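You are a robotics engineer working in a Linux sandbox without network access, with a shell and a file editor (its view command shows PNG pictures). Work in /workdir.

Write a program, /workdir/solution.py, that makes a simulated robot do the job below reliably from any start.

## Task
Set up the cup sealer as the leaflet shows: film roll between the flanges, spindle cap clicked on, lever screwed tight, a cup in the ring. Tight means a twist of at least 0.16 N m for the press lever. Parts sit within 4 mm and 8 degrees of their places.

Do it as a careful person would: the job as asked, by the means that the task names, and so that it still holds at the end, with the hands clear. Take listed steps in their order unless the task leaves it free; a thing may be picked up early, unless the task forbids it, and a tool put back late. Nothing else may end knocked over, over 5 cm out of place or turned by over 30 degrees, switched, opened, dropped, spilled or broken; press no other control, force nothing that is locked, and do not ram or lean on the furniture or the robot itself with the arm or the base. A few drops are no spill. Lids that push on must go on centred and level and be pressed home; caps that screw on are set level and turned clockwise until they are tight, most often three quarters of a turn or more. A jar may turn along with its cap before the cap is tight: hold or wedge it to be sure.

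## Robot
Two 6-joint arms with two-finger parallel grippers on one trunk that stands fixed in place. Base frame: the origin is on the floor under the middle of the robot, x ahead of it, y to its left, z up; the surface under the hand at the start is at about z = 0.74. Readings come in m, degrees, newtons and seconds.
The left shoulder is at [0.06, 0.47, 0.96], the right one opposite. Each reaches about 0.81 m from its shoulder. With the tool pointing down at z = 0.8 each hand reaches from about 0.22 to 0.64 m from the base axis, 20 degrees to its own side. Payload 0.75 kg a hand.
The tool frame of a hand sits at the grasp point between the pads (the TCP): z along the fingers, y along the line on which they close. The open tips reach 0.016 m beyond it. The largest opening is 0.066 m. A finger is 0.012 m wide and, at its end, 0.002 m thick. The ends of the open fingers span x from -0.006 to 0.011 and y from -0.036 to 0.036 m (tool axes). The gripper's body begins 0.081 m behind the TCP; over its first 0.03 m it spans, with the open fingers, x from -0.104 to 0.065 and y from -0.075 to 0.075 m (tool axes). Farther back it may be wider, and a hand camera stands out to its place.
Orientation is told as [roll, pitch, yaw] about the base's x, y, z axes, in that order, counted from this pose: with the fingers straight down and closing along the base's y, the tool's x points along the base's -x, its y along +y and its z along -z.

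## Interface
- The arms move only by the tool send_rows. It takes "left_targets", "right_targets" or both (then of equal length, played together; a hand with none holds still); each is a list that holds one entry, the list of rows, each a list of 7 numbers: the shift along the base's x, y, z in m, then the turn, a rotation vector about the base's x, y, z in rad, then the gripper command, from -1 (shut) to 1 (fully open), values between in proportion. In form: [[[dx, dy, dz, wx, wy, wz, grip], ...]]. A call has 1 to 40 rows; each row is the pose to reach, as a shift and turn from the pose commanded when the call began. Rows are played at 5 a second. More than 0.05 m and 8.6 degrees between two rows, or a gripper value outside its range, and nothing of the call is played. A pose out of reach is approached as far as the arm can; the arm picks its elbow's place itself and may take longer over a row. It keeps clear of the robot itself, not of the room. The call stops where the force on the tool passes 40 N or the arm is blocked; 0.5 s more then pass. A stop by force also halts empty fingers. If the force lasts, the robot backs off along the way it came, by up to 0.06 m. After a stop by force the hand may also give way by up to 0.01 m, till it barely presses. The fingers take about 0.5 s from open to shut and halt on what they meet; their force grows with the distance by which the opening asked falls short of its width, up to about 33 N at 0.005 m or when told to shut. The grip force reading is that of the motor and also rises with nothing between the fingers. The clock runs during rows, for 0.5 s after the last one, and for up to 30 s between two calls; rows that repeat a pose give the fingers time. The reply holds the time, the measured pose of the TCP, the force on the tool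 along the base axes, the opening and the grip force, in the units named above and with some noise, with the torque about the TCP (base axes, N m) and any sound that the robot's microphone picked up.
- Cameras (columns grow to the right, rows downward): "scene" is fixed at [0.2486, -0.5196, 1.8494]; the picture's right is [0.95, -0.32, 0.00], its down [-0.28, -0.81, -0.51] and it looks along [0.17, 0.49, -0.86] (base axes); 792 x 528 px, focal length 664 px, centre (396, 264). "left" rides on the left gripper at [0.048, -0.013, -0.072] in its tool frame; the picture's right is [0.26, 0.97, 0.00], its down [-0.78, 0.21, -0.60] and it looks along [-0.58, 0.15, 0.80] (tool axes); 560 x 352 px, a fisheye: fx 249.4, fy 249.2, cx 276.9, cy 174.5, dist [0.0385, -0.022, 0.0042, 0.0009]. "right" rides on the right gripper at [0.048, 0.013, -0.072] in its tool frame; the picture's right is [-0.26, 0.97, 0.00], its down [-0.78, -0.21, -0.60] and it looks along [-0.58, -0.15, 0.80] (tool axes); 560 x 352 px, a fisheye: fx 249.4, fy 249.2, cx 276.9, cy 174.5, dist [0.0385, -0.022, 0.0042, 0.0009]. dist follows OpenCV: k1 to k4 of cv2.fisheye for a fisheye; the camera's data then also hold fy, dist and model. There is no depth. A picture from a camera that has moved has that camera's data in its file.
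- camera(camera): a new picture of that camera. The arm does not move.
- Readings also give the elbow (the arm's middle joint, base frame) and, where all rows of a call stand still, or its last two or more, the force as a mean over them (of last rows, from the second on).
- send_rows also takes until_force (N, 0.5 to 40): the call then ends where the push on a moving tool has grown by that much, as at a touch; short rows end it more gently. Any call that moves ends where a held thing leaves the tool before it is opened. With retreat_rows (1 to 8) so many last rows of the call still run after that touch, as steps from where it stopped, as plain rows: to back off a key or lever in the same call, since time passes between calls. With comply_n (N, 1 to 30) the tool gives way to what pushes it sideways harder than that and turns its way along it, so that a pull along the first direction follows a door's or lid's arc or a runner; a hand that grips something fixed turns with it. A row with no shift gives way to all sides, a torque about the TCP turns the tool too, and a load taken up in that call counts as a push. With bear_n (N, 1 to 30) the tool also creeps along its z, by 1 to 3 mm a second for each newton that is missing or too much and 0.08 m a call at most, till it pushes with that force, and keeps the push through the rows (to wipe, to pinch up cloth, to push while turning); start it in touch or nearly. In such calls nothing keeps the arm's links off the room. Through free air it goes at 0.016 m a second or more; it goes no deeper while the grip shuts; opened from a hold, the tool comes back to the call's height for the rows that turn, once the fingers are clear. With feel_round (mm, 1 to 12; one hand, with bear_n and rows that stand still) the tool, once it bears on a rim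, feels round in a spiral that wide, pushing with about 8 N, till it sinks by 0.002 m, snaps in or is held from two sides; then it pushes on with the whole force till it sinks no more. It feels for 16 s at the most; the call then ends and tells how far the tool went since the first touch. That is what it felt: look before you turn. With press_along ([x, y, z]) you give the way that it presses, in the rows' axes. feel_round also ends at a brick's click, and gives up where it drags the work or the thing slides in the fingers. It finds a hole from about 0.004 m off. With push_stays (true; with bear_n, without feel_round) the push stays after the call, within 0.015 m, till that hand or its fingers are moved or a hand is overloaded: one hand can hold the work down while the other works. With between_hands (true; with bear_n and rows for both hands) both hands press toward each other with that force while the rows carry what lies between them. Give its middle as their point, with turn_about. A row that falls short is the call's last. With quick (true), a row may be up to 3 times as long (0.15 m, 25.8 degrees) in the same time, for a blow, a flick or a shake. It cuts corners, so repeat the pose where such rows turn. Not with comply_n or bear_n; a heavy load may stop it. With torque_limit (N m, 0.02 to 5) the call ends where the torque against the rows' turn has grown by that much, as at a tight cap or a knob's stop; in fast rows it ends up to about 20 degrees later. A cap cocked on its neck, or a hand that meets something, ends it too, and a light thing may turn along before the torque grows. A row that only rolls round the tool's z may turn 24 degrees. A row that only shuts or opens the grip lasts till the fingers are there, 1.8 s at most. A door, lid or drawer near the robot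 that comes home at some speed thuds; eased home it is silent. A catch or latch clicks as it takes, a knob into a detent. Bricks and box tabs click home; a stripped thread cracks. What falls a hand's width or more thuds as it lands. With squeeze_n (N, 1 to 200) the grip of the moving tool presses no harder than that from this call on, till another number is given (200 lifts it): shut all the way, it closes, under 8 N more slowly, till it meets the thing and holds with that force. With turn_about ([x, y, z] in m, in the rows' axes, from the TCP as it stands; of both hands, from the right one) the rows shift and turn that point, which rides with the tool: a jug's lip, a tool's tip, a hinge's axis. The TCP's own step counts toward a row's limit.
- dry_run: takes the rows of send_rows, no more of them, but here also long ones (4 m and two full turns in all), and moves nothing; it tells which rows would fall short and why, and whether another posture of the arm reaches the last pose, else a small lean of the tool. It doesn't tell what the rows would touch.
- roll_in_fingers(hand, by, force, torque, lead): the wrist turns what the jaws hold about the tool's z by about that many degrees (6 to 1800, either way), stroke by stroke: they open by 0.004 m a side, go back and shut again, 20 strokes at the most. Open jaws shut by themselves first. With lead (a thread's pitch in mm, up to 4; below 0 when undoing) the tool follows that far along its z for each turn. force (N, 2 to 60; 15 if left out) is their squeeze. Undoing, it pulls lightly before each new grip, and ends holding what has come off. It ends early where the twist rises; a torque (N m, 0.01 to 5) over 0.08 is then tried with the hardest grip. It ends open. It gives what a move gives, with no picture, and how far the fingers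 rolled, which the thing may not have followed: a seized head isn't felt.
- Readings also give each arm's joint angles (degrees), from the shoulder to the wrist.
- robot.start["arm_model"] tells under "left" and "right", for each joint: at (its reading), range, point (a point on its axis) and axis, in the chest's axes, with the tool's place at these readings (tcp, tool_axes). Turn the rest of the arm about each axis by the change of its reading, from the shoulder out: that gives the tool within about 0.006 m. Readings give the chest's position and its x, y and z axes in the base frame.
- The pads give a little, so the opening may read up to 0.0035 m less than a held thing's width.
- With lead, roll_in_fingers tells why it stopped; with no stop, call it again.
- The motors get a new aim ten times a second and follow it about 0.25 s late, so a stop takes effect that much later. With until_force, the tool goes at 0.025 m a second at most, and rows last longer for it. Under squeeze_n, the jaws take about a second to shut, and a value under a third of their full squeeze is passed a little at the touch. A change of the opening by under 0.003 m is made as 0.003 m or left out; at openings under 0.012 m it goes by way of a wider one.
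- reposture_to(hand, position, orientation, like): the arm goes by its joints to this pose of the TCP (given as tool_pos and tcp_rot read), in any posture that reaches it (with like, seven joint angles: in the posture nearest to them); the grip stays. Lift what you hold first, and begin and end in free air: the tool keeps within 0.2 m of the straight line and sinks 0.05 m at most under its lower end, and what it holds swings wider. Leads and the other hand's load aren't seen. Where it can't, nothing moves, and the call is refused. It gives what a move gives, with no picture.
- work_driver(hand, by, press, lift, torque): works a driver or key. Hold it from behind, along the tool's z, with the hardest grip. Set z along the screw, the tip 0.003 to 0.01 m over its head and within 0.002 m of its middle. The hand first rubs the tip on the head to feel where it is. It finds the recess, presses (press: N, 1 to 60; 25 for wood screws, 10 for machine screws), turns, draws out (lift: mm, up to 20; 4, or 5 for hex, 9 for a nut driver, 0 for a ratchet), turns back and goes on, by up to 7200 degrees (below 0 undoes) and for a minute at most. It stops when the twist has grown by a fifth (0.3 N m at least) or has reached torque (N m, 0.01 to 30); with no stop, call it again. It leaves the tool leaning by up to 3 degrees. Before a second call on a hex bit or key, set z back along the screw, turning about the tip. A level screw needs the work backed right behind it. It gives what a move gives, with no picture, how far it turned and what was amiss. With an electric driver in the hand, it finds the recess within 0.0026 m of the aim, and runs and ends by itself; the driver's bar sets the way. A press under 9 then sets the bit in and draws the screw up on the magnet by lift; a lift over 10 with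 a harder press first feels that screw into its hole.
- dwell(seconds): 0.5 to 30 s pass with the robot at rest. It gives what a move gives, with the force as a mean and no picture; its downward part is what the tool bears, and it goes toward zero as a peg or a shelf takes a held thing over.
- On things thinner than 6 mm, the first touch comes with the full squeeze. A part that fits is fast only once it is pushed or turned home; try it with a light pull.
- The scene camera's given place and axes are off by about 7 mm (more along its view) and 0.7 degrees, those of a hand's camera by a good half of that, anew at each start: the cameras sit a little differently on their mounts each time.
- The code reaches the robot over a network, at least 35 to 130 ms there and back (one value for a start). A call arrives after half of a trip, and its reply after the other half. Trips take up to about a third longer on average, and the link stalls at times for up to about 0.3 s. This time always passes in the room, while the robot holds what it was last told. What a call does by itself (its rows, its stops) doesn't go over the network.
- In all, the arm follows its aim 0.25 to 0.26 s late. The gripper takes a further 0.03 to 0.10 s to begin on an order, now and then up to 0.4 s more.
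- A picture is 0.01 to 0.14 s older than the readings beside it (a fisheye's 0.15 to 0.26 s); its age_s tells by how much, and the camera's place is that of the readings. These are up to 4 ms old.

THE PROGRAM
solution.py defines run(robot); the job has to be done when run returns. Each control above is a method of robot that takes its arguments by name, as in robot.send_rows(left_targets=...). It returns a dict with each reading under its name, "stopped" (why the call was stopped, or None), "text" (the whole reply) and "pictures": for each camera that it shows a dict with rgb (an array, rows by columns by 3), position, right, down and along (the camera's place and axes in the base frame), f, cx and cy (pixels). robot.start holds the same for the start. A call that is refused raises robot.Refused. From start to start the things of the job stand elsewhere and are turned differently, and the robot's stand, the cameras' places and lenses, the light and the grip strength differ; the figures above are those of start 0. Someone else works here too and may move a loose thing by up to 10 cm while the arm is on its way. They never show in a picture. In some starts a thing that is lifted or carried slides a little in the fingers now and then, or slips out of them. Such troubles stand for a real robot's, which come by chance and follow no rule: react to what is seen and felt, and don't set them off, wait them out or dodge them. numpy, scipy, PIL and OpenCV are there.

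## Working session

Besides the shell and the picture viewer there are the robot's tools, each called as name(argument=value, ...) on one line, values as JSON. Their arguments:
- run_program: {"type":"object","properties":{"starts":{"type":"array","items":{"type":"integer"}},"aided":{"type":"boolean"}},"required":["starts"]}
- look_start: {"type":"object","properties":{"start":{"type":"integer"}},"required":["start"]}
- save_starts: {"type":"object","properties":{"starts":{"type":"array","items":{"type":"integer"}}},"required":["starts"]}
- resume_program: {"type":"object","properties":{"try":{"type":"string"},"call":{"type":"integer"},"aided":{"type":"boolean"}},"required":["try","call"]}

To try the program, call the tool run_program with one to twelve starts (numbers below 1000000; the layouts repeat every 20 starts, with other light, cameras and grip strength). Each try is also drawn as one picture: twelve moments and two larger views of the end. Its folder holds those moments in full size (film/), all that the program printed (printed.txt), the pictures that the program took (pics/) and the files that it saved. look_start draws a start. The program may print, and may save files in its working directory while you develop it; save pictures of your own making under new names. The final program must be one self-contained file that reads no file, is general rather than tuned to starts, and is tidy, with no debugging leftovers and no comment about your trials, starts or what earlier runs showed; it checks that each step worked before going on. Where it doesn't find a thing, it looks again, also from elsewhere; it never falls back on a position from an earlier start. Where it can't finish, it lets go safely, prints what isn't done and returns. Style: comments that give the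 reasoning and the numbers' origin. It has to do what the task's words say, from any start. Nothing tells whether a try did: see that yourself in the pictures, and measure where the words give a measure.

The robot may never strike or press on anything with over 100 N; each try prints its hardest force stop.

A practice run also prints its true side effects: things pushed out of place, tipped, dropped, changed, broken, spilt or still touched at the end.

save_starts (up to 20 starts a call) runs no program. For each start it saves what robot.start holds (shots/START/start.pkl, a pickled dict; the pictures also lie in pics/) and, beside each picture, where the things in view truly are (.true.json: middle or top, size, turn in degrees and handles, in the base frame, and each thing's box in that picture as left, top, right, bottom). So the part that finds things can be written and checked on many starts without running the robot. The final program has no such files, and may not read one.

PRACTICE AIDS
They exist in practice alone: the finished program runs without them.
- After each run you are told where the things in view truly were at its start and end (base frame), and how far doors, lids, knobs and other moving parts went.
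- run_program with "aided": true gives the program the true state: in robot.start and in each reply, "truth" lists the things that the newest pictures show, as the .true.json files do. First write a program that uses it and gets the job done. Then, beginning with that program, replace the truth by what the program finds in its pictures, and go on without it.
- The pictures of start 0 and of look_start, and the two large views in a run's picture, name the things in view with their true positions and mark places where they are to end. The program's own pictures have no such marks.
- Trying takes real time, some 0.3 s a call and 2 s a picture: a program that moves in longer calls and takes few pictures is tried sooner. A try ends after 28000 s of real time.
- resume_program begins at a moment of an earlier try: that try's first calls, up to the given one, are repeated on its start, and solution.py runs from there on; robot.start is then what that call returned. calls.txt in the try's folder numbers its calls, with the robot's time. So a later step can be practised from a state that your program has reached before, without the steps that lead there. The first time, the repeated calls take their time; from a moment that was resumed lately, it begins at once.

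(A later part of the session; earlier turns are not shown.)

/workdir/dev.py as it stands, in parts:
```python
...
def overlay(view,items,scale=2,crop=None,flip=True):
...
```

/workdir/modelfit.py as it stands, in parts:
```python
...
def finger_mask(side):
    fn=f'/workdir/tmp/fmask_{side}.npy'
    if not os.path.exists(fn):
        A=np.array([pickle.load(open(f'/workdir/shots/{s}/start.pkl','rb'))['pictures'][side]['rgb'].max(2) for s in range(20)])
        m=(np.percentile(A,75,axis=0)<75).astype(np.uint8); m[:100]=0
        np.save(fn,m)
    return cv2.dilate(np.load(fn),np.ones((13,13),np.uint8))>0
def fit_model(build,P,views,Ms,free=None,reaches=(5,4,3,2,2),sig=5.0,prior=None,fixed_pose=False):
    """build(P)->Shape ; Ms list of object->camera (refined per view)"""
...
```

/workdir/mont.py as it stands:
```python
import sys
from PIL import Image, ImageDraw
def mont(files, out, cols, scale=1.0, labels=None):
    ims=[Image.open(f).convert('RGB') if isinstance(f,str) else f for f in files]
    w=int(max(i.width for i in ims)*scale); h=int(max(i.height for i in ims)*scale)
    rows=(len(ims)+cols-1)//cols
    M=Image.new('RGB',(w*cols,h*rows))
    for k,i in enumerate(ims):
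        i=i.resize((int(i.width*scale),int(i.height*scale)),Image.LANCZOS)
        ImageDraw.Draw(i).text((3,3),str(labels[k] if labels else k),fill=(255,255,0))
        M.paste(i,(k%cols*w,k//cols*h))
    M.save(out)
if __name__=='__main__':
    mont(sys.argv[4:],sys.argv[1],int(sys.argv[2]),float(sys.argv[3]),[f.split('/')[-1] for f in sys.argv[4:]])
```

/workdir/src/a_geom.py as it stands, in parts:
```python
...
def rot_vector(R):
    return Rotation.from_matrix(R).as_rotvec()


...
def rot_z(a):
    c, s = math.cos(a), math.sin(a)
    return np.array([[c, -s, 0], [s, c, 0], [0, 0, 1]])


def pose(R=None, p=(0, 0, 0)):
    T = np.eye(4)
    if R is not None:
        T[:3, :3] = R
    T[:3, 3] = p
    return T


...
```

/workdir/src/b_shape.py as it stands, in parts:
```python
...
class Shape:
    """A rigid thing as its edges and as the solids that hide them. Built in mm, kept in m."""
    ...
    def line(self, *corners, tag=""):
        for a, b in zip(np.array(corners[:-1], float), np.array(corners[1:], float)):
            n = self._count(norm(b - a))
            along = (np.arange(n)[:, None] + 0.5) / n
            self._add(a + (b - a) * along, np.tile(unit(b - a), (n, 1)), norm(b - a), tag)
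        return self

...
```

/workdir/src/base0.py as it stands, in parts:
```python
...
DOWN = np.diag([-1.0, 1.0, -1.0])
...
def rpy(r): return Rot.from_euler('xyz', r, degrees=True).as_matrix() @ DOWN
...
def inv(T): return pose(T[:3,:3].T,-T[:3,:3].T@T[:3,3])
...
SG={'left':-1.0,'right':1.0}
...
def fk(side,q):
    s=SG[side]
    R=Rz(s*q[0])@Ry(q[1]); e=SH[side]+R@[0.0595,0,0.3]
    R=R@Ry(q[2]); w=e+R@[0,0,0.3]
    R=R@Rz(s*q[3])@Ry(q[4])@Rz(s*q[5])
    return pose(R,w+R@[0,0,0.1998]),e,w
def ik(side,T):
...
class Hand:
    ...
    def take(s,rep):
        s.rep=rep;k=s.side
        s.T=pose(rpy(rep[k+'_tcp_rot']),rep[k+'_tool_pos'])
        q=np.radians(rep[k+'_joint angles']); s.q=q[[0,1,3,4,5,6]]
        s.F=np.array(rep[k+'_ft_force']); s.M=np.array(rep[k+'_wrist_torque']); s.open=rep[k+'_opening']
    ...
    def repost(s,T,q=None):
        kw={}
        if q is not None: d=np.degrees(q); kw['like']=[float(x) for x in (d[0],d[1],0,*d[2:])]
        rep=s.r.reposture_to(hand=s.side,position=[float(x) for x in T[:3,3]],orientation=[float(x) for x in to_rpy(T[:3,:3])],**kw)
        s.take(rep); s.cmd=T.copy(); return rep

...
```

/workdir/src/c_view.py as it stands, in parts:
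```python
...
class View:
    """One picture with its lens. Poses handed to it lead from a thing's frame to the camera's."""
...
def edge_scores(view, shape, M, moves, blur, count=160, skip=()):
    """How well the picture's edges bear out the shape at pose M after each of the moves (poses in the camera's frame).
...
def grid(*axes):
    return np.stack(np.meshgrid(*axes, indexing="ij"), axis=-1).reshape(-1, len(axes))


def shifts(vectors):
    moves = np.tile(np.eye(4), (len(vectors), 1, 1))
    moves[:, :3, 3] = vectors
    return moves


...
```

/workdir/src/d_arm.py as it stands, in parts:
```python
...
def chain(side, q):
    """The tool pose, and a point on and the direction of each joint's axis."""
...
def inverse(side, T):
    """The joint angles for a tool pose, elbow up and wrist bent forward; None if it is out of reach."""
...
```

View /workdir/tmp/a.png

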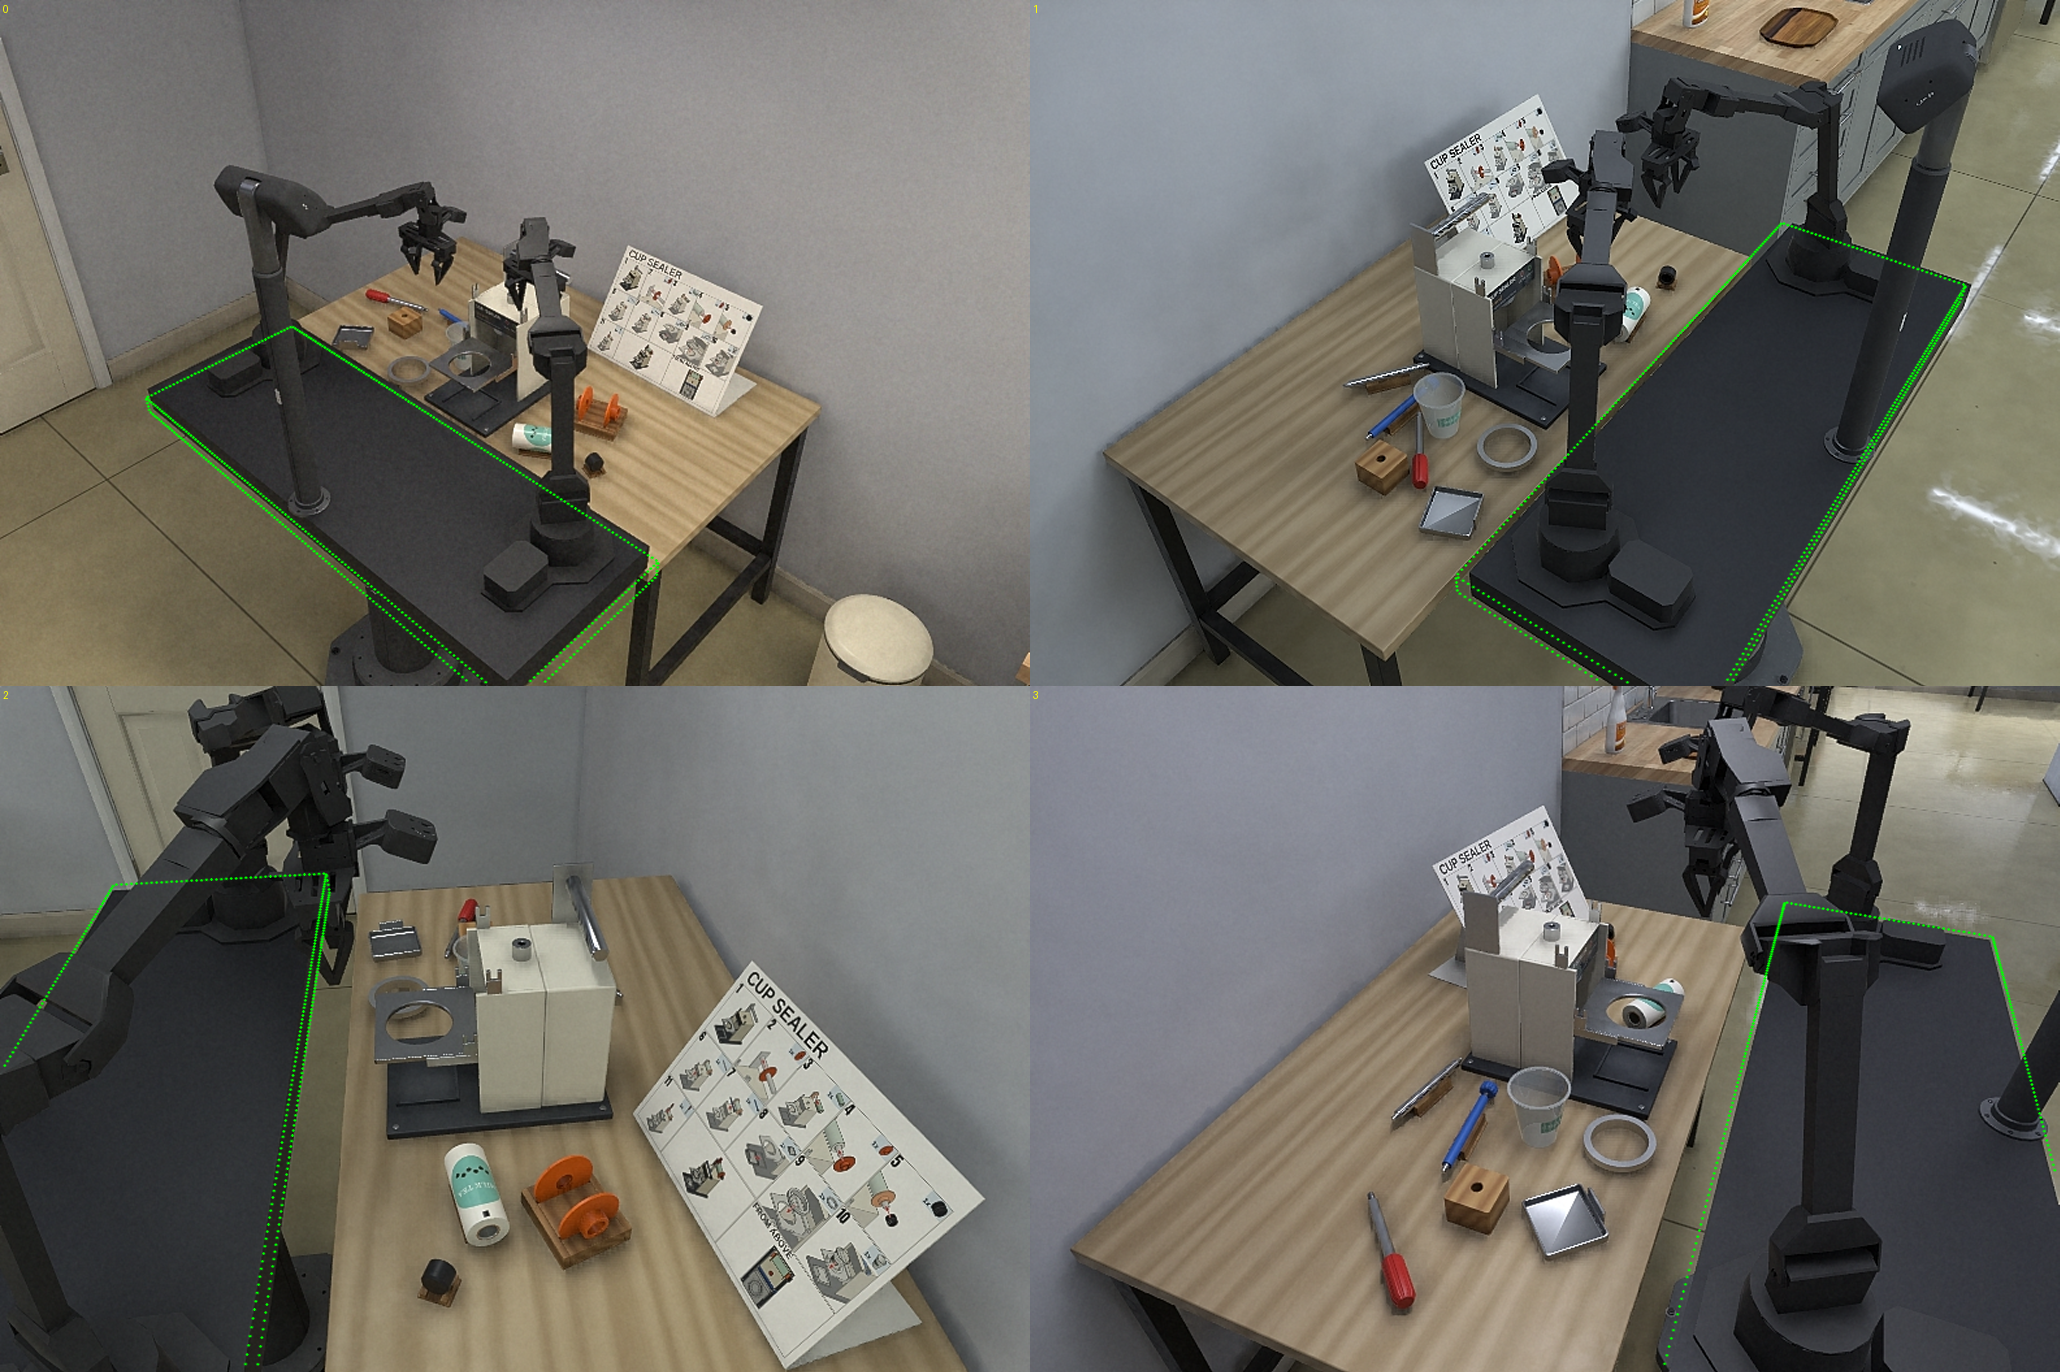

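```bash
cd /workdir && cat > t.py <<'E'
from modelfit import *
sc=pickle.load(open('tmp/scene.pkl','rb'))
views=[];Ms=[]
for s in range(20):
    d=pickle.load(open(f'shots/{s}/start.pkl','rb')); V=View(d['pictures']['scene']); V.pose=sc[s][1]; views.append(V); Ms.append(inv(V.pose))
def build(P): return Shape(10).box((P['x0'],P['x1']),(-P['y'],P['y']),(P['z0'],P['z1']))
P=dict(x0=-250,x1=180,y=590,z0=793,z1=833)
fit_model(build,P,views,Ms,reaches=(8,6,4,3),sig=15,fixed_pose=True)
def leaf(P):
    h,l=P['h'],P['lean']*DEG
    return Shape(8).line((0,-P['w'],P['z']),(0,P['w'],P['z']),(h*math.sin(l),P['w'],P['z']+h*math.cos(l)),(h*math.sin(l),-P['w'],P['z']+h*math.cos(l)),(0,-P['w'],P['z']))
P=dict(w=207,h=293,lean=30,z=0)
S=leaf(P)
def on_table(x,y,yaw,z=0): return pose(rot_z(yaw),(x,y,TABLE+z))
G=grid(np.arange(-.15,.151,.008),np.arange(-.2,.201,.008),[0]); LM=[];ims=[]
for s,V in enumerate(views):
    W=inv(V.pose);c=[]
    for yaw in np.arange(-30,31,2)*DEG:
        q=edge_scores(V,S,W@on_table(.68,-.25,yaw),shifts(G@W[:3,:3].T),3); k=q.argmax(); c.append((q[k],.68+G[k,0],-.25+G[k,1],yaw))
    b=max(c); print(s,np.round(b[:3],3),round(b[3]/DEG), np.round(np.array(b[1:3])-sc[s][0][:2],3)); LM.append(W@on_table(*b[1:]))
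P,LM=fit_model(leaf,P,views,LM,reaches=(8,6,4,3),sig=10)
mont([overlay(V,[(leaf(P),M)],1,'auto').resize((250,250)) for V,M in zip(views,LM)],'tmp/a.png',7)
E
python3 t.py
```

```text
x0=-241.7(0.2) x1=179.5(0.1) y=592.9(0.4) z0=793.6(0.8) z1=839.1(0.2)
share [0.41, 0.23, 0.46, 0.27, 0.2, 0.18, 0.55, 0.4, 0.31, 0.06, 0.25, 0.5, 0.17, 0.11, 0.35, 0.59, 0.09, 0.44, 0.39, 0.32]
0 [ 0.41   0.658 -0.226] 10 [ 0.226 -0.332]
1 [ 0.396  0.754 -0.17 ] 0 [ 0.292 -0.265]
2 [ 0.422  0.714 -0.418] 16 [ 0.228 -0.419]
3 [ 0.306  0.714 -0.346] -2 [ 0.241 -0.429]
4 [ 0.428  0.682 -0.29 ] -2 [ 0.21  -0.341]
5 [ 0.429  0.666 -0.362] 8 [ 0.166 -0.401]
6 [ 0.44   0.722 -0.322] 12 [ 0.234 -0.416]
7 [ 0.43   0.738 -0.258] 12 [ 0.256 -0.305]
8 [ 0.276  0.666 -0.346] -10 [ 0.186 -0.351]
9 [ 0.364  0.738 -0.162] -8 [ 0.269 -0.27 ]
10 [ 0.435  0.746 -0.306] 6 [ 0.27 -0.41]
11 [ 0.412  0.666 -0.242] 8 [ 0.185 -0.347]
12 [ 0.431  0.674 -0.242] 10 [ 0.178 -0.34 ]
13 [ 0.226  0.714 -0.25 ] 16 [ 0.216 -0.342]
14 [ 0.337  0.666 -0.21 ] -10 [ 0.188 -0.321]
15 [ 0.41   0.674 -0.298] -6 [ 0.183 -0.391]
16 [ 0.424  0.698 -0.202] 10 [ 0.225 -0.311]
17 [ 0.443  0.722 -0.258] 12 [ 0.238 -0.35 ]
18 [ 0.365  0.73  -0.218] -8 [ 0.245 -0.264]
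19 [ 0.423  0.682 -0.298] 16 [ 0.198 -0.415]
w=211.8(0.6) h=303.7(0.8) lean=29.9(0.7) z=-7.6(3.1)
share [0.85, 0.85, 0.86, 0.65, 0.85, 0.86, 0.86, 0.86, 0.54, 0.69, 0.86, 0.85, 0.85, 0.48, 0.66, 0.78, 0.85, 0.85, 0.7, 0.85]
```

View /workdir/tmp/a.png

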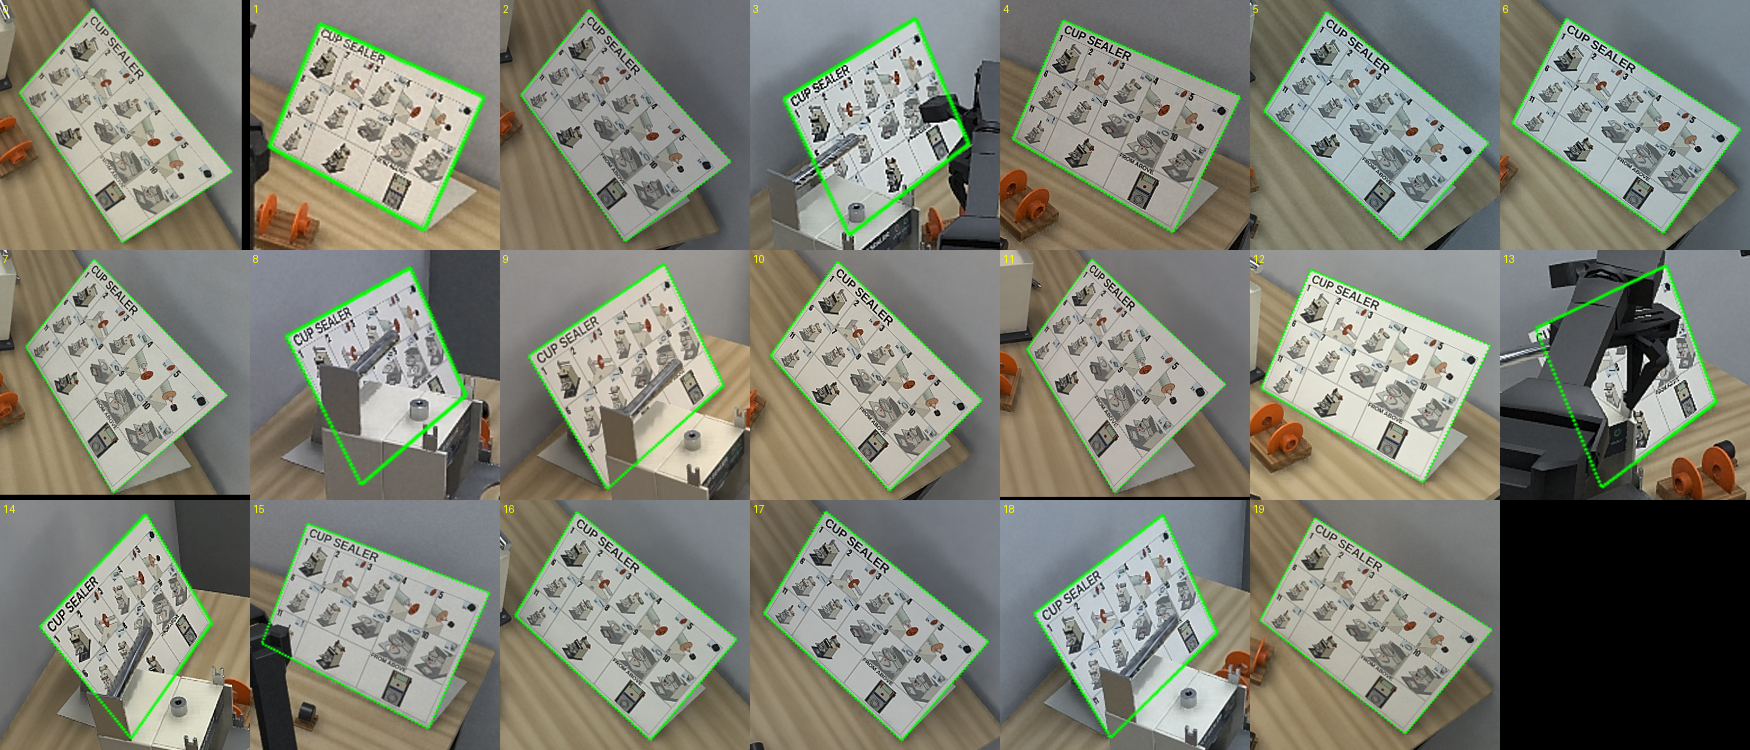

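```bash
cd /workdir
cat > t.py <<'E'
from dev import *
log,steps=pickle.load(open('runs/005_start0/log.pkl','rb'))
E=[];Tq=[]
for j,q,T,F,M,t in steps:
    qm=inverse('right',T); _,P,A=chain('right',qm)
    J=np.c_[np.cross(A,T[:3,3]-P),A]
    E.append(q-qm);Tq.append(J@np.r_[F,M])
E=np.array(E);Tq=np.array(Tq)
for j in range(6):
    k=slice(15*j,15*j+15)
    a=np.polyfit(E[k,j],Tq[k,j],1); print(j,a,np.std(Tq[k,j]-np.polyval(a,E[k,j])),'err deg',(E[k,j]/DEG).round(2))
E
python3 t.py
```

```text
0 [-27.8351   0.2088] 0.2163247927323336 err deg [0.65 0.55 0.56 0.54 0.18 0.15 0.17 0.1  0.23 0.2  0.34 0.51 0.58 0.51 0.17]
1 [-33.0924   0.1215] 0.2606649017136619 err deg [ 1.15  1.17  1.14  1.22  0.64  0.18 -0.37 -0.74 -1.12 -1.14 -1.08  0.13  1.11  1.04 -0.02]
2 [-173.8472   -1.0401] 0.4856803663272891 err deg [ 0.45  0.23  0.24  0.45 -0.09 -0.51 -0.74 -0.5  -0.62 -0.83 -0.83  0.14  0.46  0.28 -0.71]
3 [-21.4442  -0.1811] 0.1082580261341621 err deg [-0.28 -0.3  -0.31  0.03 -0.55 -0.69 -0.82 -0.9  -0.61 -0.6  -0.59 -0.18 -0.27 -0.28 -0.63]
4 [-53.9048  -0.4295] 0.2915569124573208 err deg [ 0.45  0.07 -0.04  0.16 -0.29 -0.61 -0.65 -0.58 -0.47 -0.17 -0.48  0.16  0.4   0.12 -0.2 ]
5 [-1.8928  0.0087] 0.01794683601961926 err deg [ 0.39  0.6   0.69  0.63  0.16  0.07 -0.1   0.09 -0.02  0.31 -0.02  0.69  0.79  0.68  0.15]
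```

```bash
cd /workdir && cat > src/exp4.py <<'E'
def run(robot):
    log=[]
    rng=np.random.default_rng(1)
    D=np.radians([.2,1.15,.55,.25,.45,.35])
    for side in ('right','left'):
        h=Hand(robot,side)
        sg=SG[side]
        h.repost(pose(rpy([0,0,0]),[0.3,-0.47*sg,1.15]))
        log.append(('repost',side,h.cmd.copy(),h.rep))
    for side in ('right',):
        h=Hand(robot,side); h.cmd=pose(rpy([0,0,0]),[0.3,-0.47*SG[side],1.15])
        for qc in (np.radians([10,-10,100,20,80,10]),np.radians([10,50,40,-60,45,60])):
            q=ik(side,h.cmd)[0]
            Q=np.linspace(q,qc,30)[1:]
            h.rows([fk(side,k)[0] for k in Q]+[fk(side,qc)[0]]*2); log.append(('big',side,qc.copy(),h.rep))
            tgt=qc.copy()
            for i in range(60):
                mag=np.radians(rng.choice([.1,.3,1.0]))
                step=rng.normal(size=6)*mag*np.array([1,1,1.5,2,2,2])*.6
                qm=ik(side,h.T)[0]
                tgt=qm+step-0.1*(qm-qc)
                s=np.sign(tgt-qm); H=int(rng.choice([2,4]))
                rows=[tgt+s*D]*H+[tgt]
                try:
                    h.rows([fk(side,k)[0] for k in rows])
                except robot.Refused as e:
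                    print(e); continue
                r1=h.rep; r2=None
                if i%4==0: r2=robot.dwell(seconds=2); h.take(r2)
                log.append(('step',side,qm,tgt,H,r1,r2))
    pickle.dump(log,open('log.pkl','wb'))
E
cat src/base0.py src/exp4.py > solution.py
```

```text
(no output)
```

run_program(starts=[0,1])

```text
start 0: the program ran to its end; ended at 253 s after 153 calls; force stops 0; side effects: none; picture: runs/006_start0/film.png
truly, at the start (base frame, m): orange flange middle [0.523, -0.117, 0.788], turned 100.0 degrees; orange flange middle [0.538, -0.198, 0.788], turned 100.0 degrees; film roll middle [0.317, -0.122, 0.776], turned 180.0 degrees; steel roller middle [0.639, 0.268, 0.766], turned 47.0 degrees; blue winder middle [0.543, 0.315, 0.766], turned 86.0 degrees; drip pan middle [0.302, 0.485, 0.756], turned 94.0 degrees; cup ring middle [0.308, 0.321, 0.75], turned -87.0 degrees; plastic cup middle [0.44, 0.289, 0.792], turned -103.0 degrees; spindle cap middle [0.388, -0.287, 0.768], turned -72.0 degrees; press lever middle [0.436, 0.479, 0.844], turned -91.0 degrees; roll rest middle [0.317, -0.122, 0.746], turned -91.0 degrees
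truly, at the end (base frame, m): orange flange middle [0.523, -0.117, 0.788], turned 100.0 degrees; orange flange middle [0.538, -0.198, 0.788], turned 100.0 degrees; film roll middle [0.317, -0.122, 0.776], turned 180.0 degrees; steel roller middle [0.639, 0.268, 0.766], turned 47.0 degrees; blue winder middle [0.543, 0.315, 0.766], turned 86.0 degrees; drip pan middle [0.302, 0.485, 0.756], turned 94.0 degrees; cup ring middle [0.308, 0.321, 0.75], turned -87.0 degrees; plastic cup middle [0.44, 0.289, 0.792], turned -103.0 degrees; spindle cap middle [0.388, -0.287, 0.768], turned -72.0 degrees; press lever middle [0.436, 0.479, 0.844], turned -91.0 degrees; leaflet middle [0.763, -0.211, 0.873], turned -77.0 degrees; lever block middle [0.436, 0.478, 0.765], turned -91.0 degrees; flange rest middle [0.53, -0.158, 0.753], turned -80.0 degrees; cap rest middle [0.388, -0.287, 0.746], turned -72.0 degrees
row 1 steps farther than a row can; nothing moved
row 1 steps farther than a row can; nothing moved

start 1: the program ran to its end; ended at 262 s after 153 calls; force stops 0; side effects: sealing leaflet is still touched; picture: runs/006_start1/film.png
truly, at the start (base frame, m): orange flange middle [0.48, -0.182, 0.788], turned 108.0 degrees; orange flange middle [0.505, -0.261, 0.788], turned 108.0 degrees; film roll middle [0.322, -0.186, 0.776], turned -149.0 degrees; steel roller middle [0.652, 0.228, 0.766], turned 91.0 degrees; blue winder middle [0.543, 0.309, 0.766], turned 86.0 degrees; drip pan middle [0.309, 0.501, 0.756], turned -53.0 degrees; cup ring middle [0.308, 0.267, 0.75], turned -91.0 degrees; plastic cup middle [0.444, 0.193, 0.792], turned -102.0 degrees; spindle cap middle [0.352, -0.325, 0.768], turned -112.0 degrees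; press lever middle [0.51, 0.543, 0.753], turned -70.0 degrees; roll rest middle [0.322, -0.186, 0.746], turned -59.0 degrees; cap rest middle [0.352, -0.325, 0.746], turned -112.0 degrees; flange rest middle [0.493, -0.222, 0.753], turned -72.0 degrees
truly, at the end (base frame, m): orange flange middle [0.48, -0.182, 0.788], turned 108.0 degrees; orange flange middle [0.505, -0.261, 0.788], turned 108.0 degrees; film roll middle [0.322, -0.186, 0.776], turned -149.0 degrees; steel roller middle [0.652, 0.228, 0.766], turned 91.0 degrees; blue winder middle [0.543, 0.309, 0.766], turned 86.0 degrees; drip pan middle [0.309, 0.501, 0.756], turned -53.0 degrees; cup ring middle [0.308, 0.267, 0.75], turned -91.0 degrees; plastic cup middle [0.444, 0.193, 0.792], turned -102.0 degrees; spindle cap middle [0.352, -0.325, 0.768], turned -112.0 degrees; press lever middle [0.51, 0.543, 0.753], turned -70.0 degrees; leaflet middle [0.812, -0.208, 0.873], turned -90.0 degrees; flange rest middle [0.493, -0.222, 0.753], turned -72.0 degrees; lever block middle [0.44, 0.43, 0.765], turned -90.0 degrees
row 1 steps farther than a row can; nothing moved
row 1 steps farther than a row can; nothing moved
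row 1 steps farther than a row can; nothing moved
```

```bash
cd /workdir; cat > t.py <<'E'
from dev import *
def rd(rep,side): return pose(Rotation.from_euler('xyz',rep[side+'_tcp_rot'],degrees=True).as_matrix()@DOWN,rep[side+'_tool_pos'])
def rq(rep,side): return np.radians(rep[side+'_joint angles'])[[0,1,3,4,5,6]]
import matplotlib
E
python3 -c "import matplotlib" ; sed -i '$d' t.py; cat >> t.py <<'E'
for st in (0,1):
    log=pickle.load(open(f'runs/006_start{st}/log.pkl','rb'))
    for l in log:
        if l[0]=='repost': print('repost',l[1],(inverse(l[1],rd(l[3],l[1]))-inverse(l[1],l[2]))/DEG, l[3]['time'])
        if l[0]=='big': print('big',(inverse(l[1],rd(l[3],l[1]))-l[2])/DEG,(rq(l[3],l[1])-l[2])/DEG)
    S=[l for l in log if l[0]=='step']
    for part in (S[:58],S[-58:]):
        want=np.array([l[3]-l[2] for l in part])/DEG; err=np.array([inverse('right',rd(l[5],'right'))-l[3] for l in part])/DEG; H=np.array([l[4] for l in part])
        for j in range(6):
            out=[]
            for h in (2,4):
                for sgn in (1,-1):
                    k=(H==h)&(want[:,j]*sgn>0); out.append('H%d%+d: %5.2f±%.2f'%(h,sgn,err[k,j].mean(),err[k,j].std()))
            print(st,j,*out)
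        cr=np.array([inverse('right',rd(l[6],'right'))-inverse('right',rd(l[5],'right')) for l in part if l[6]])/DEG
        print('creep',cr.mean(0).round(2),cr.std(0).round(2))
        print('jointread-ik',np.array([rq(l[5],'right')-inverse('right',rd(l[5],'right')) for l in part]).mean(0)/DEG,np.array([rq(l[5],'right')-inverse('right',rd(l[5],'right')) for l in part]).std(0)/DEG)
E
python3 t.py
```

```text
repost right [ 0.4364  1.258  -0.0419  0.0127  0.0839  0.54  ] 1.9
repost left [ 0.3674  1.2282 -0.2161 -0.1991  0.1895  0.4085] 4.0
big [-0.0836 -0.0252  0.042  -0.2877  0.2586  0.0682] [-0.1  0.   0.  -0.2  0.4 -0.1]
big [-0.1227  0.3845  0.9869  0.4519  0.1771 -0.3206] [-0.1  0.4  0.9  0.6  0.2 -0.5]
0 0 H2+1:  0.01±0.06 H2-1: -0.06±0.05 H4+1:  0.04±0.08 H4-1: -0.08±0.09
0 1 H2+1:  1.09±0.17 H2-1:  0.39±0.15 H4+1:  1.26±0.00 H4-1:  0.39±0.14
0 2 H2+1:  0.48±0.06 H2-1:  0.28±0.14 H4+1:  0.53±0.05 H4-1:  0.22±0.11
0 3 H2+1: -0.06±0.08 H2-1: -0.19±0.09 H4+1: -0.03±0.10 H4-1: -0.25±0.09
0 4 H2+1:  0.13±0.15 H2-1: -0.16±0.10 H4+1:  0.17±0.15 H4-1: -0.19±0.11
0 5 H2+1:  0.10±0.13 H2-1: -0.13±0.15 H4+1:  0.12±0.13 H4-1: -0.09±0.14
creep [-0.    0.02  0.02 -0.01  0.   -0.01] [0.03 0.04 0.07 0.06 0.08 0.05]
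jointread-ik [-0.0007  0.0124 -0.001   0.0076  0.0376 -0.0475] [0.04   0.0429 0.0441 0.0404 0.0388 0.0476]
0 0 H2+1:  0.02±0.09 H2-1: -0.05±0.05 H4+1:  0.02±0.07 H4-1: -0.06±0.06
0 1 H2+1:  1.42±0.12 H2-1:  0.84±0.39 H4+1:  1.73±0.00 H4-1:  0.87±0.29
0 2 H2+1:  0.64±0.23 H2-1:  0.42±0.25 H4+1:  0.95±0.20 H4-1:  0.26±0.29
0 3 H2+1:  0.03±0.26 H2-1:  0.01±0.18 H4+1: -0.00±0.17 H4-1:  0.12±0.30
0 4 H2+1:  0.05±0.13 H2-1: -0.19±0.16 H4+1:  0.05±0.23 H4-1: -0.14±0.21
0 5 H2+1:  0.28±0.30 H2-1:  0.18±0.25 H4+1:  0.22±0.29 H4-1:  0.05±0.34
creep [ 0.01  0.05 -0.05  0.09  0.08 -0.13] [0.02 0.07 0.26 0.26 0.15 0.32]
jointread-ik [-0.0015  0.0139 -0.0468  0.0793  0.038  -0.126 ] [0.0344 0.064  0.1026 0.0768 0.0711 0.1025]
repost right [ 0.3309  1.3916 -0.114  -0.0929  0.2231  0.4033] 1.8
repost left [ 0.46    1.3861 -0.1905  0.0118  0.2043  0.4634] 3.7
big [-0.1234 -0.0546 -0.1047 -0.4074  0.4217  0.2026] [-0.1  0.  -0.1 -0.4  0.4  0.1]
big [-0.1789  0.1404  1.3552  0.3121 -0.4212 -0.0625] [-0.2  0.2  1.2  0.4 -0.3 -0.2]
1 0 H2+1:  0.10±0.12 H2-1: -0.06±0.11 H4+1:  0.07±0.08 H4-1: -0.03±0.12
1 1 H2+1:  1.01±0.14 H2-1:  0.42±0.20 H4+1:  1.10±0.13 H4-1:  0.43±0.16
1 2 H2+1:  0.35±0.21 H2-1:  0.31±0.21 H4+1:  0.54±0.12 H4-1:  0.19±0.21
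1 3 H2+1: -0.09±0.11 H2-1: -0.18±0.11 H4+1: -0.07±0.10 H4-1: -0.20±0.10
1 4 H2+1: -0.01±0.18 H2-1: -0.11±0.17 H4+1:  0.09±0.15 H4-1: -0.27±0.14
1 5 H2+1:  0.11±0.18 H2-1: -0.11±0.18 H4+1:  0.14±0.18 H4-1: -0.08±0.14
creep [-0.01 -0.    0.07 -0.01 -0.05 -0.02] [0.04 0.02 0.05 0.05 0.06 0.06]
jointread-ik [ 0.0011  0.0127  0.0028  0.017   0.0317 -0.0627] [0.0369 0.0342 0.0435 0.0391 0.0477 0.044 ]
1 0 H2+1: -0.08±0.08 H2-1: -0.05±0.08 H4+1: -0.02±0.13 H4-1: -0.07±0.11
1 1 H2+1:  2.06±0.00 H2-1:  1.00±0.37 H4+1:  2.48±0.00 H4-1:  0.97±0.37
1 2 H2+1:  0.06±0.59 H2-1:  0.15±0.38 H4+1:  0.21±0.43 H4-1:  0.14±0.64
1 3 H2+1:  0.49±0.32 H2-1:  0.27±0.26 H4+1:  0.22±0.35 H4-1:  0.28±0.35
1 4 H2+1:  0.03±0.27 H2-1: -0.15±0.20 H4+1:  0.04±0.24 H4-1: -0.04±0.30
1 5 H2+1: -0.05±0.36 H2-1: -0.26±0.37 H4+1: -0.00±0.53 H4-1: -0.05±0.28
creep [ 0.01  0.07 -0.07  0.03  0.03 -0.12] [0.04 0.13 0.24 0.18 0.1  0.22]
jointread-ik [ 0.0019  0.0122 -0.0493  0.0779  0.0322 -0.1159] [0.0306 0.0474 0.0883 0.0822 0.0689 0.0915]Traceback (most recent call last):
  File "<string>", line 1, in <module>
    import matplotlib
ModuleNotFoundError: No module named 'matplotlib'
```

```bash
cd /workdir && cat > t.py <<'E'
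from dev import *
def rd(rep,side): return pose(Rotation.from_euler('xyz',rep[side+'_tcp_rot'],degrees=True).as_matrix()@DOWN,rep[side+'_tool_pos'])
def rq(rep,side):
    q0=np.radians(rep[side+'_joint angles'])[[0,1,3,4,5,6]]; T=rd(rep,side); F,P,A=chain(side,q0)
    J=np.c_[A,np.cross(A,F[:3,3]-P)].T; r=np.r_[rot_vector(T[:3,:3]@F[:3,:3].T),T[:3,3]-F[:3,3]]
    w=1/np.array([.05*DEG]*3+[.1*MM]*3)
    return q0+np.linalg.solve((J.T*w*w)@J+np.eye(6)/(.035*DEG)**2,(J.T*w*w)@r)
log=pickle.load(open(f'runs/006_start0/log.pkl','rb'))
S=[l for l in log if l[0]=='step']
t=0
D=np.array([.2,1.15,.55,.25,.45,.35])
prev=None
for l in S[:26]+S[62:84]:
    q=rq(l[5],'right'); s=np.sign(l[3]-l[2])
    if prev is not None:
        print('H%d dt %.1f'%(l[4],l[5]['time']-t),' | '.join('%5.2f %5.2f %5.2f'%((l[3][j]-prev[j])/DEG+s[j]*D[j],(q[j]-prev[j])/DEG,(l[3][j]-q[j])/DEG+s[j]*D[j]) for j in range(6)))
    prev=q if not l[6] else rq(l[6],'right'); t=(l[6] or l[5])['time']
    if l[6]: print('     dwell',((prev-q)/DEG).round(2))
E
python3 t.py
```

```text
     dwell [-0.04 -0.02  0.01  0.   -0.01 -0.02]
H2 dt 1.1  0.22  0.08  0.13 | -1.29  0.01 -1.30 |  0.61  0.49  0.11 |  0.30 -0.19  0.50 | -0.65 -0.31 -0.34 |  0.34  0.31  0.03
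H2 dt 1.2  0.21  0.10  0.11 | -1.30  0.00 -1.30 | -0.58 -0.01 -0.58 | -0.32 -0.37  0.06 | -0.55 -0.20 -0.35 |  0.33  0.13  0.20
H2 dt 1.2  0.24  0.01  0.23 | -1.23  0.01 -1.25 | -0.81 -0.03 -0.78 | -0.40 -0.29 -0.11 | -0.51 -0.11 -0.40 | -0.39 -0.41  0.02
H2 dt 1.1  0.29 -0.00  0.30 |  2.30  2.24  0.06 | -1.59 -0.75 -0.84 | -0.60 -0.51 -0.09 |  2.90  2.71  0.19 |  1.17  1.00  0.17
     dwell [ 0.02 -0.01 -0.02 -0.01 -0.02 -0.03]
H2 dt 1.1 -0.33 -0.19 -0.14 | -1.79 -0.04 -1.75 |  0.64  0.53  0.11 |  0.44  0.03  0.41 | -1.18 -0.86 -0.31 | -0.70 -0.57 -0.13
H2 dt 1.2 -0.79 -0.60 -0.19 | -1.58 -0.02 -1.56 |  0.67  0.61  0.06 |  0.46  0.08  0.38 | -1.28 -1.00 -0.28 |  1.07  0.80  0.27
H4 dt 1.5  0.29  0.07  0.22 | -1.59 -0.03 -1.56 | -0.50 -0.00 -0.49 |  0.29  0.02  0.28 |  0.41  0.38  0.03 | -0.51 -0.30 -0.21
H4 dt 1.6  0.21  0.13  0.08 | -2.23 -0.45 -1.78 | -0.90 -0.21 -0.68 |  0.48  0.07  0.41 |  0.66  0.51  0.15 | -1.58 -1.20 -0.38
     dwell [ 0.01 -0.01  0.04 -0.06 -0.03  0.  ]
H4 dt 1.5  0.28  0.16  0.12 | -1.54 -0.03 -1.51 |  0.57  0.57 -0.00 |  0.64  0.35  0.29 | -1.24 -0.99 -0.26 |  0.57  0.07  0.50
H2 dt 1.2 -0.21 -0.03 -0.17 | -1.49 -0.02 -1.47 | -0.58  0.29 -0.87 |  0.37  0.10  0.27 |  0.46 -0.19  0.65 |  0.36  0.21  0.15
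H4 dt 1.6 -0.27 -0.18 -0.09 | -1.70 -0.12 -1.59 |  1.12  1.11  0.00 |  0.58  0.30  0.28 | -2.46 -2.22 -0.24 | -1.77 -1.49 -0.28
H2 dt 1.1  0.28  0.05  0.23 | -1.51  0.03 -1.55 | -0.73 -0.02 -0.71 |  0.35  0.04  0.31 |  0.59  0.31  0.28 |  0.66  0.30  0.36
     dwell [-0.02  0.03 -0.01  0.06  0.02 -0.01]
H2 dt 1.1  0.24  0.03  0.20 | -1.49  0.02 -1.51 |  0.59  0.48  0.11 | -1.06 -0.78 -0.28 |  0.53  0.37  0.17 |  0.55  0.19  0.37
H4 dt 1.6  0.27  0.16  0.11 | -1.49 -0.07 -1.42 | -0.75  0.00 -0.75 |  0.32 -0.01  0.33 |  0.59  0.29  0.30 |  0.64  0.29  0.35
H4 dt 1.6 -0.72 -0.51 -0.21 | -2.34 -0.62 -1.72 |  1.85  1.79  0.06 | -0.26 -0.36  0.10 | -1.24 -1.00 -0.24 |  0.59  0.45  0.14
H4 dt 1.5  0.77  0.53  0.24 | -1.36 -0.04 -1.32 | -0.99 -0.17 -0.81 | -0.93 -0.83 -0.10 |  1.14  0.93  0.21 | -1.48 -1.42 -0.06
     dwell [-0.    0.04  0.01  0.   -0.    0.  ]
H4 dt 1.5  0.33  0.10  0.22 | -1.47 -0.01 -1.45 | -1.22 -0.43 -0.79 |  0.53  0.50  0.03 |  0.81  0.41  0.40 |  0.49  0.09  0.40
H2 dt 1.2  0.26  0.15  0.11 | -1.40 -0.00 -1.40 | -1.03 -0.31 -0.73 |  0.36 -0.02  0.38 |  0.57  0.17  0.40 |  0.55  0.37  0.18
H4 dt 1.6 -0.25 -0.20 -0.06 | -1.44 -0.02 -1.41 | -0.93 -0.07 -0.86 |  0.36  0.21  0.15 |  0.43  0.00  0.43 |  0.30 -0.07  0.36
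H2 dt 1.1  0.28  0.20  0.08 | -1.34 -0.03 -1.31 | -0.94 -0.03 -0.92 |  0.50  0.19  0.31 | -0.47 -0.21 -0.26 |  0.48  0.10  0.38
     dwell [-0.01  0.05  0.02  0.    0.04  0.  ]
H4 dt 1.5  0.35  0.32  0.02 | -2.07 -0.40 -1.67 |  0.93  0.88  0.05 | -0.81 -0.88  0.07 | -1.69 -1.41 -0.28 | -1.26 -0.98 -0.29
H2 dt 1.2  1.15  0.99  0.16 | -2.02 -0.38 -1.64 | -0.89 -0.06 -0.83 | -2.60 -2.54 -0.06 |  0.63  0.39  0.24 |  1.76  1.47  0.29
H4 dt 1.6 -0.44 -0.21 -0.23 | -1.28 -0.02 -1.26 | -0.77  0.01 -0.78 |  0.94  0.63  0.31 |  1.23  1.01  0.22 |  0.56  0.43  0.13
H2 dt 1.1 -0.40 -0.24 -0.15 | -1.38 -0.00 -1.38 | -0.85 -0.00 -0.85 |  0.64  0.32  0.32 |  0.62  0.21  0.41 | -2.23 -2.00 -0.23
     dwell [-0.03 -0.    0.06  0.08 -0.01  0.06]
H4 dt 1.5 -0.41 -0.14 -0.27 | -1.50 -0.01 -1.49 | -0.83 -0.09 -0.75 |  1.12  0.68  0.44 |  0.63  0.53  0.11 |  0.64  0.52  0.12
H2 dt 79.5 -0.82 -1.00  0.18 | 58.22 59.84 -1.63 | -63.54 -62.59 -0.95 | -76.42 -75.99 -0.43 | -35.83 -35.50 -0.33 | 51.73 52.20 -0.47
H2 dt 1.2 -0.30 -0.18 -0.12 |  1.26  1.75 -0.49 |  0.69  0.41  0.27 |  0.43  0.50 -0.07 |  0.63  0.41  0.22 | -0.47 -0.31 -0.16
H4 dt 1.7  0.28  0.02  0.26 | -1.39  0.52 -1.91 | -0.54 -0.11 -0.43 | -0.51  0.42 -0.93 | -0.56  0.09 -0.65 | -0.28 -0.79  0.51
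     dwell [-0.    0.04  0.    0.   -0.02  0.01]
H4 dt 1.6 -0.20 -0.13 -0.07 | -1.44  0.30 -1.74 |  0.79  0.81 -0.02 | -0.41  0.19 -0.60 |  0.92  0.51  0.41 |  1.11  0.69  0.42
H4 dt 1.5  0.34  0.28  0.06 | -1.48  0.30 -1.78 | -0.91 -0.21 -0.70 | -0.41  0.09 -0.50 | -0.53 -0.02 -0.52 | -0.35 -0.31 -0.04
H4 dt 1.6  0.30  0.18  0.12 | -1.30  0.17 -1.47 | -1.60 -0.79 -0.81 | -0.50 -0.11 -0.40 | -2.41 -2.18 -0.23 |  0.75  0.69  0.06
H2 dt 1.1  0.31  0.07  0.23 | -1.42  0.11 -1.53 |  0.94  0.99 -0.05 | -1.34 -0.99 -0.35 | -0.63 -0.42 -0.21 |  1.04  0.80  0.23
     dwell [-0.    0.03  0.04 -0.09  0.03  0.02]
H2 dt 1.2  0.27  0.08  0.19 |  1.15  1.29 -0.14 | -0.81 -0.03 -0.78 |  0.42  0.20  0.22 |  1.06  0.65  0.41 | -0.36 -0.01 -0.35
H4 dt 1.5 -0.31 -0.20 -0.11 | -1.74 -0.01 -1.72 | -0.71  0.07 -0.78 | -0.29 -0.22 -0.07 |  0.49  0.20  0.30 | -0.50  0.20 -0.70
H2 dt 1.2 -0.33 -0.21 -0.12 | -1.68 -0.00 -1.68 | -0.89  0.01 -0.90 | -0.48 -0.09 -0.38 |  0.77  0.44  0.33 | -0.66 -0.47 -0.18
H2 dt 1.1 -0.38 -0.20 -0.17 | -1.48  0.17 -1.65 | -1.14 -0.28 -0.86 |  0.33  0.02  0.31 |  0.74  0.60  0.13 |  0.49  0.31  0.18
     dwell [ 0.02  0.09 -0.01 -0.04 -0.07  0.07]
H4 dt 1.6 -0.50 -0.34 -0.16 |  1.63  2.20 -0.58 | -2.11 -1.70 -0.41 | -1.36 -0.36 -1.00 | -0.54 -0.04 -0.50 |  1.23  0.42  0.81
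H4 dt 1.5  0.32  0.07  0.25 | -2.03 -0.02 -2.01 | -0.58  0.58 -1.16 |  0.30  0.06  0.24 | -0.65 -0.31 -0.34 |  0.42  0.48 -0.06
H4 dt 1.6 -0.26 -0.22 -0.04 | -1.95 -0.02 -1.94 |  0.78  1.04 -0.27 | -0.89 -0.77 -0.12 | -1.16 -1.00 -0.16 | -0.94 -0.48 -0.46
H2 dt 1.1 -0.46 -0.33 -0.13 | -1.61  0.00 -1.62 | -0.51  0.62 -1.14 | -1.80 -1.81  0.00 |  1.19  0.81  0.38 |  2.59  2.88 -0.29
     dwell [ 0.04  0.05  0.18 -0.09  0.01  0.02]
H4 dt 1.8  0.92  0.65  0.26 | -1.98  0.01 -1.98 |  1.13  1.59 -0.46 | -1.21 -0.81 -0.40 |  1.37  0.68  0.69 | -0.83 -0.60 -0.23
H2 dt 1.1  0.35  0.19  0.16 | -2.19 -0.02 -2.17 | -0.93 -0.70 -0.23 |  0.86  0.80  0.06 | -0.93 -0.49 -0.44 | -0.75 -0.52 -0.23
H2 dt 1.2 -0.25 -0.11 -0.14 | -1.92  0.03 -1.95 | -0.85 -0.19 -0.65 |  0.56  0.60 -0.04 |  0.48  0.00  0.48 | -0.66 -0.38 -0.28
H4 dt 1.6 -0.28 -0.10 -0.18 | -1.82  0.01 -1.83 | -0.63  0.02 -0.65 |  0.64  0.31  0.33 | -0.65 -0.30 -0.35 | -0.46  0.18 -0.64
     dwell [-0.   -0.01  0.08  0.39  0.1  -0.47]
H4 dt 1.6  0.59  0.45  0.13 | -1.96  0.05 -2.01 | -1.40 -0.77 -0.64 |  0.35  0.39 -0.05 |  1.13  0.83  0.30 | -0.17 -0.01 -0.16
H4 dt 1.6 -0.23 -0.08 -0.15 | -1.76 -0.02 -1.74 | -1.02 -0.52 -0.50 | -0.54  0.01 -0.55 |  0.77  0.77 -0.00 | -0.83 -0.79 -0.05
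H2 dt 1.1 -0.81 -0.77 -0.03 | -1.94  0.03 -1.97 | -3.52 -2.09 -1.43 | -0.78 -0.49 -0.29 | -1.02 -1.01 -0.01 | -2.03 -1.72 -0.31
     dwell [ 0.01  0.01  0.04 -0.01 -0.01  0.01]
```

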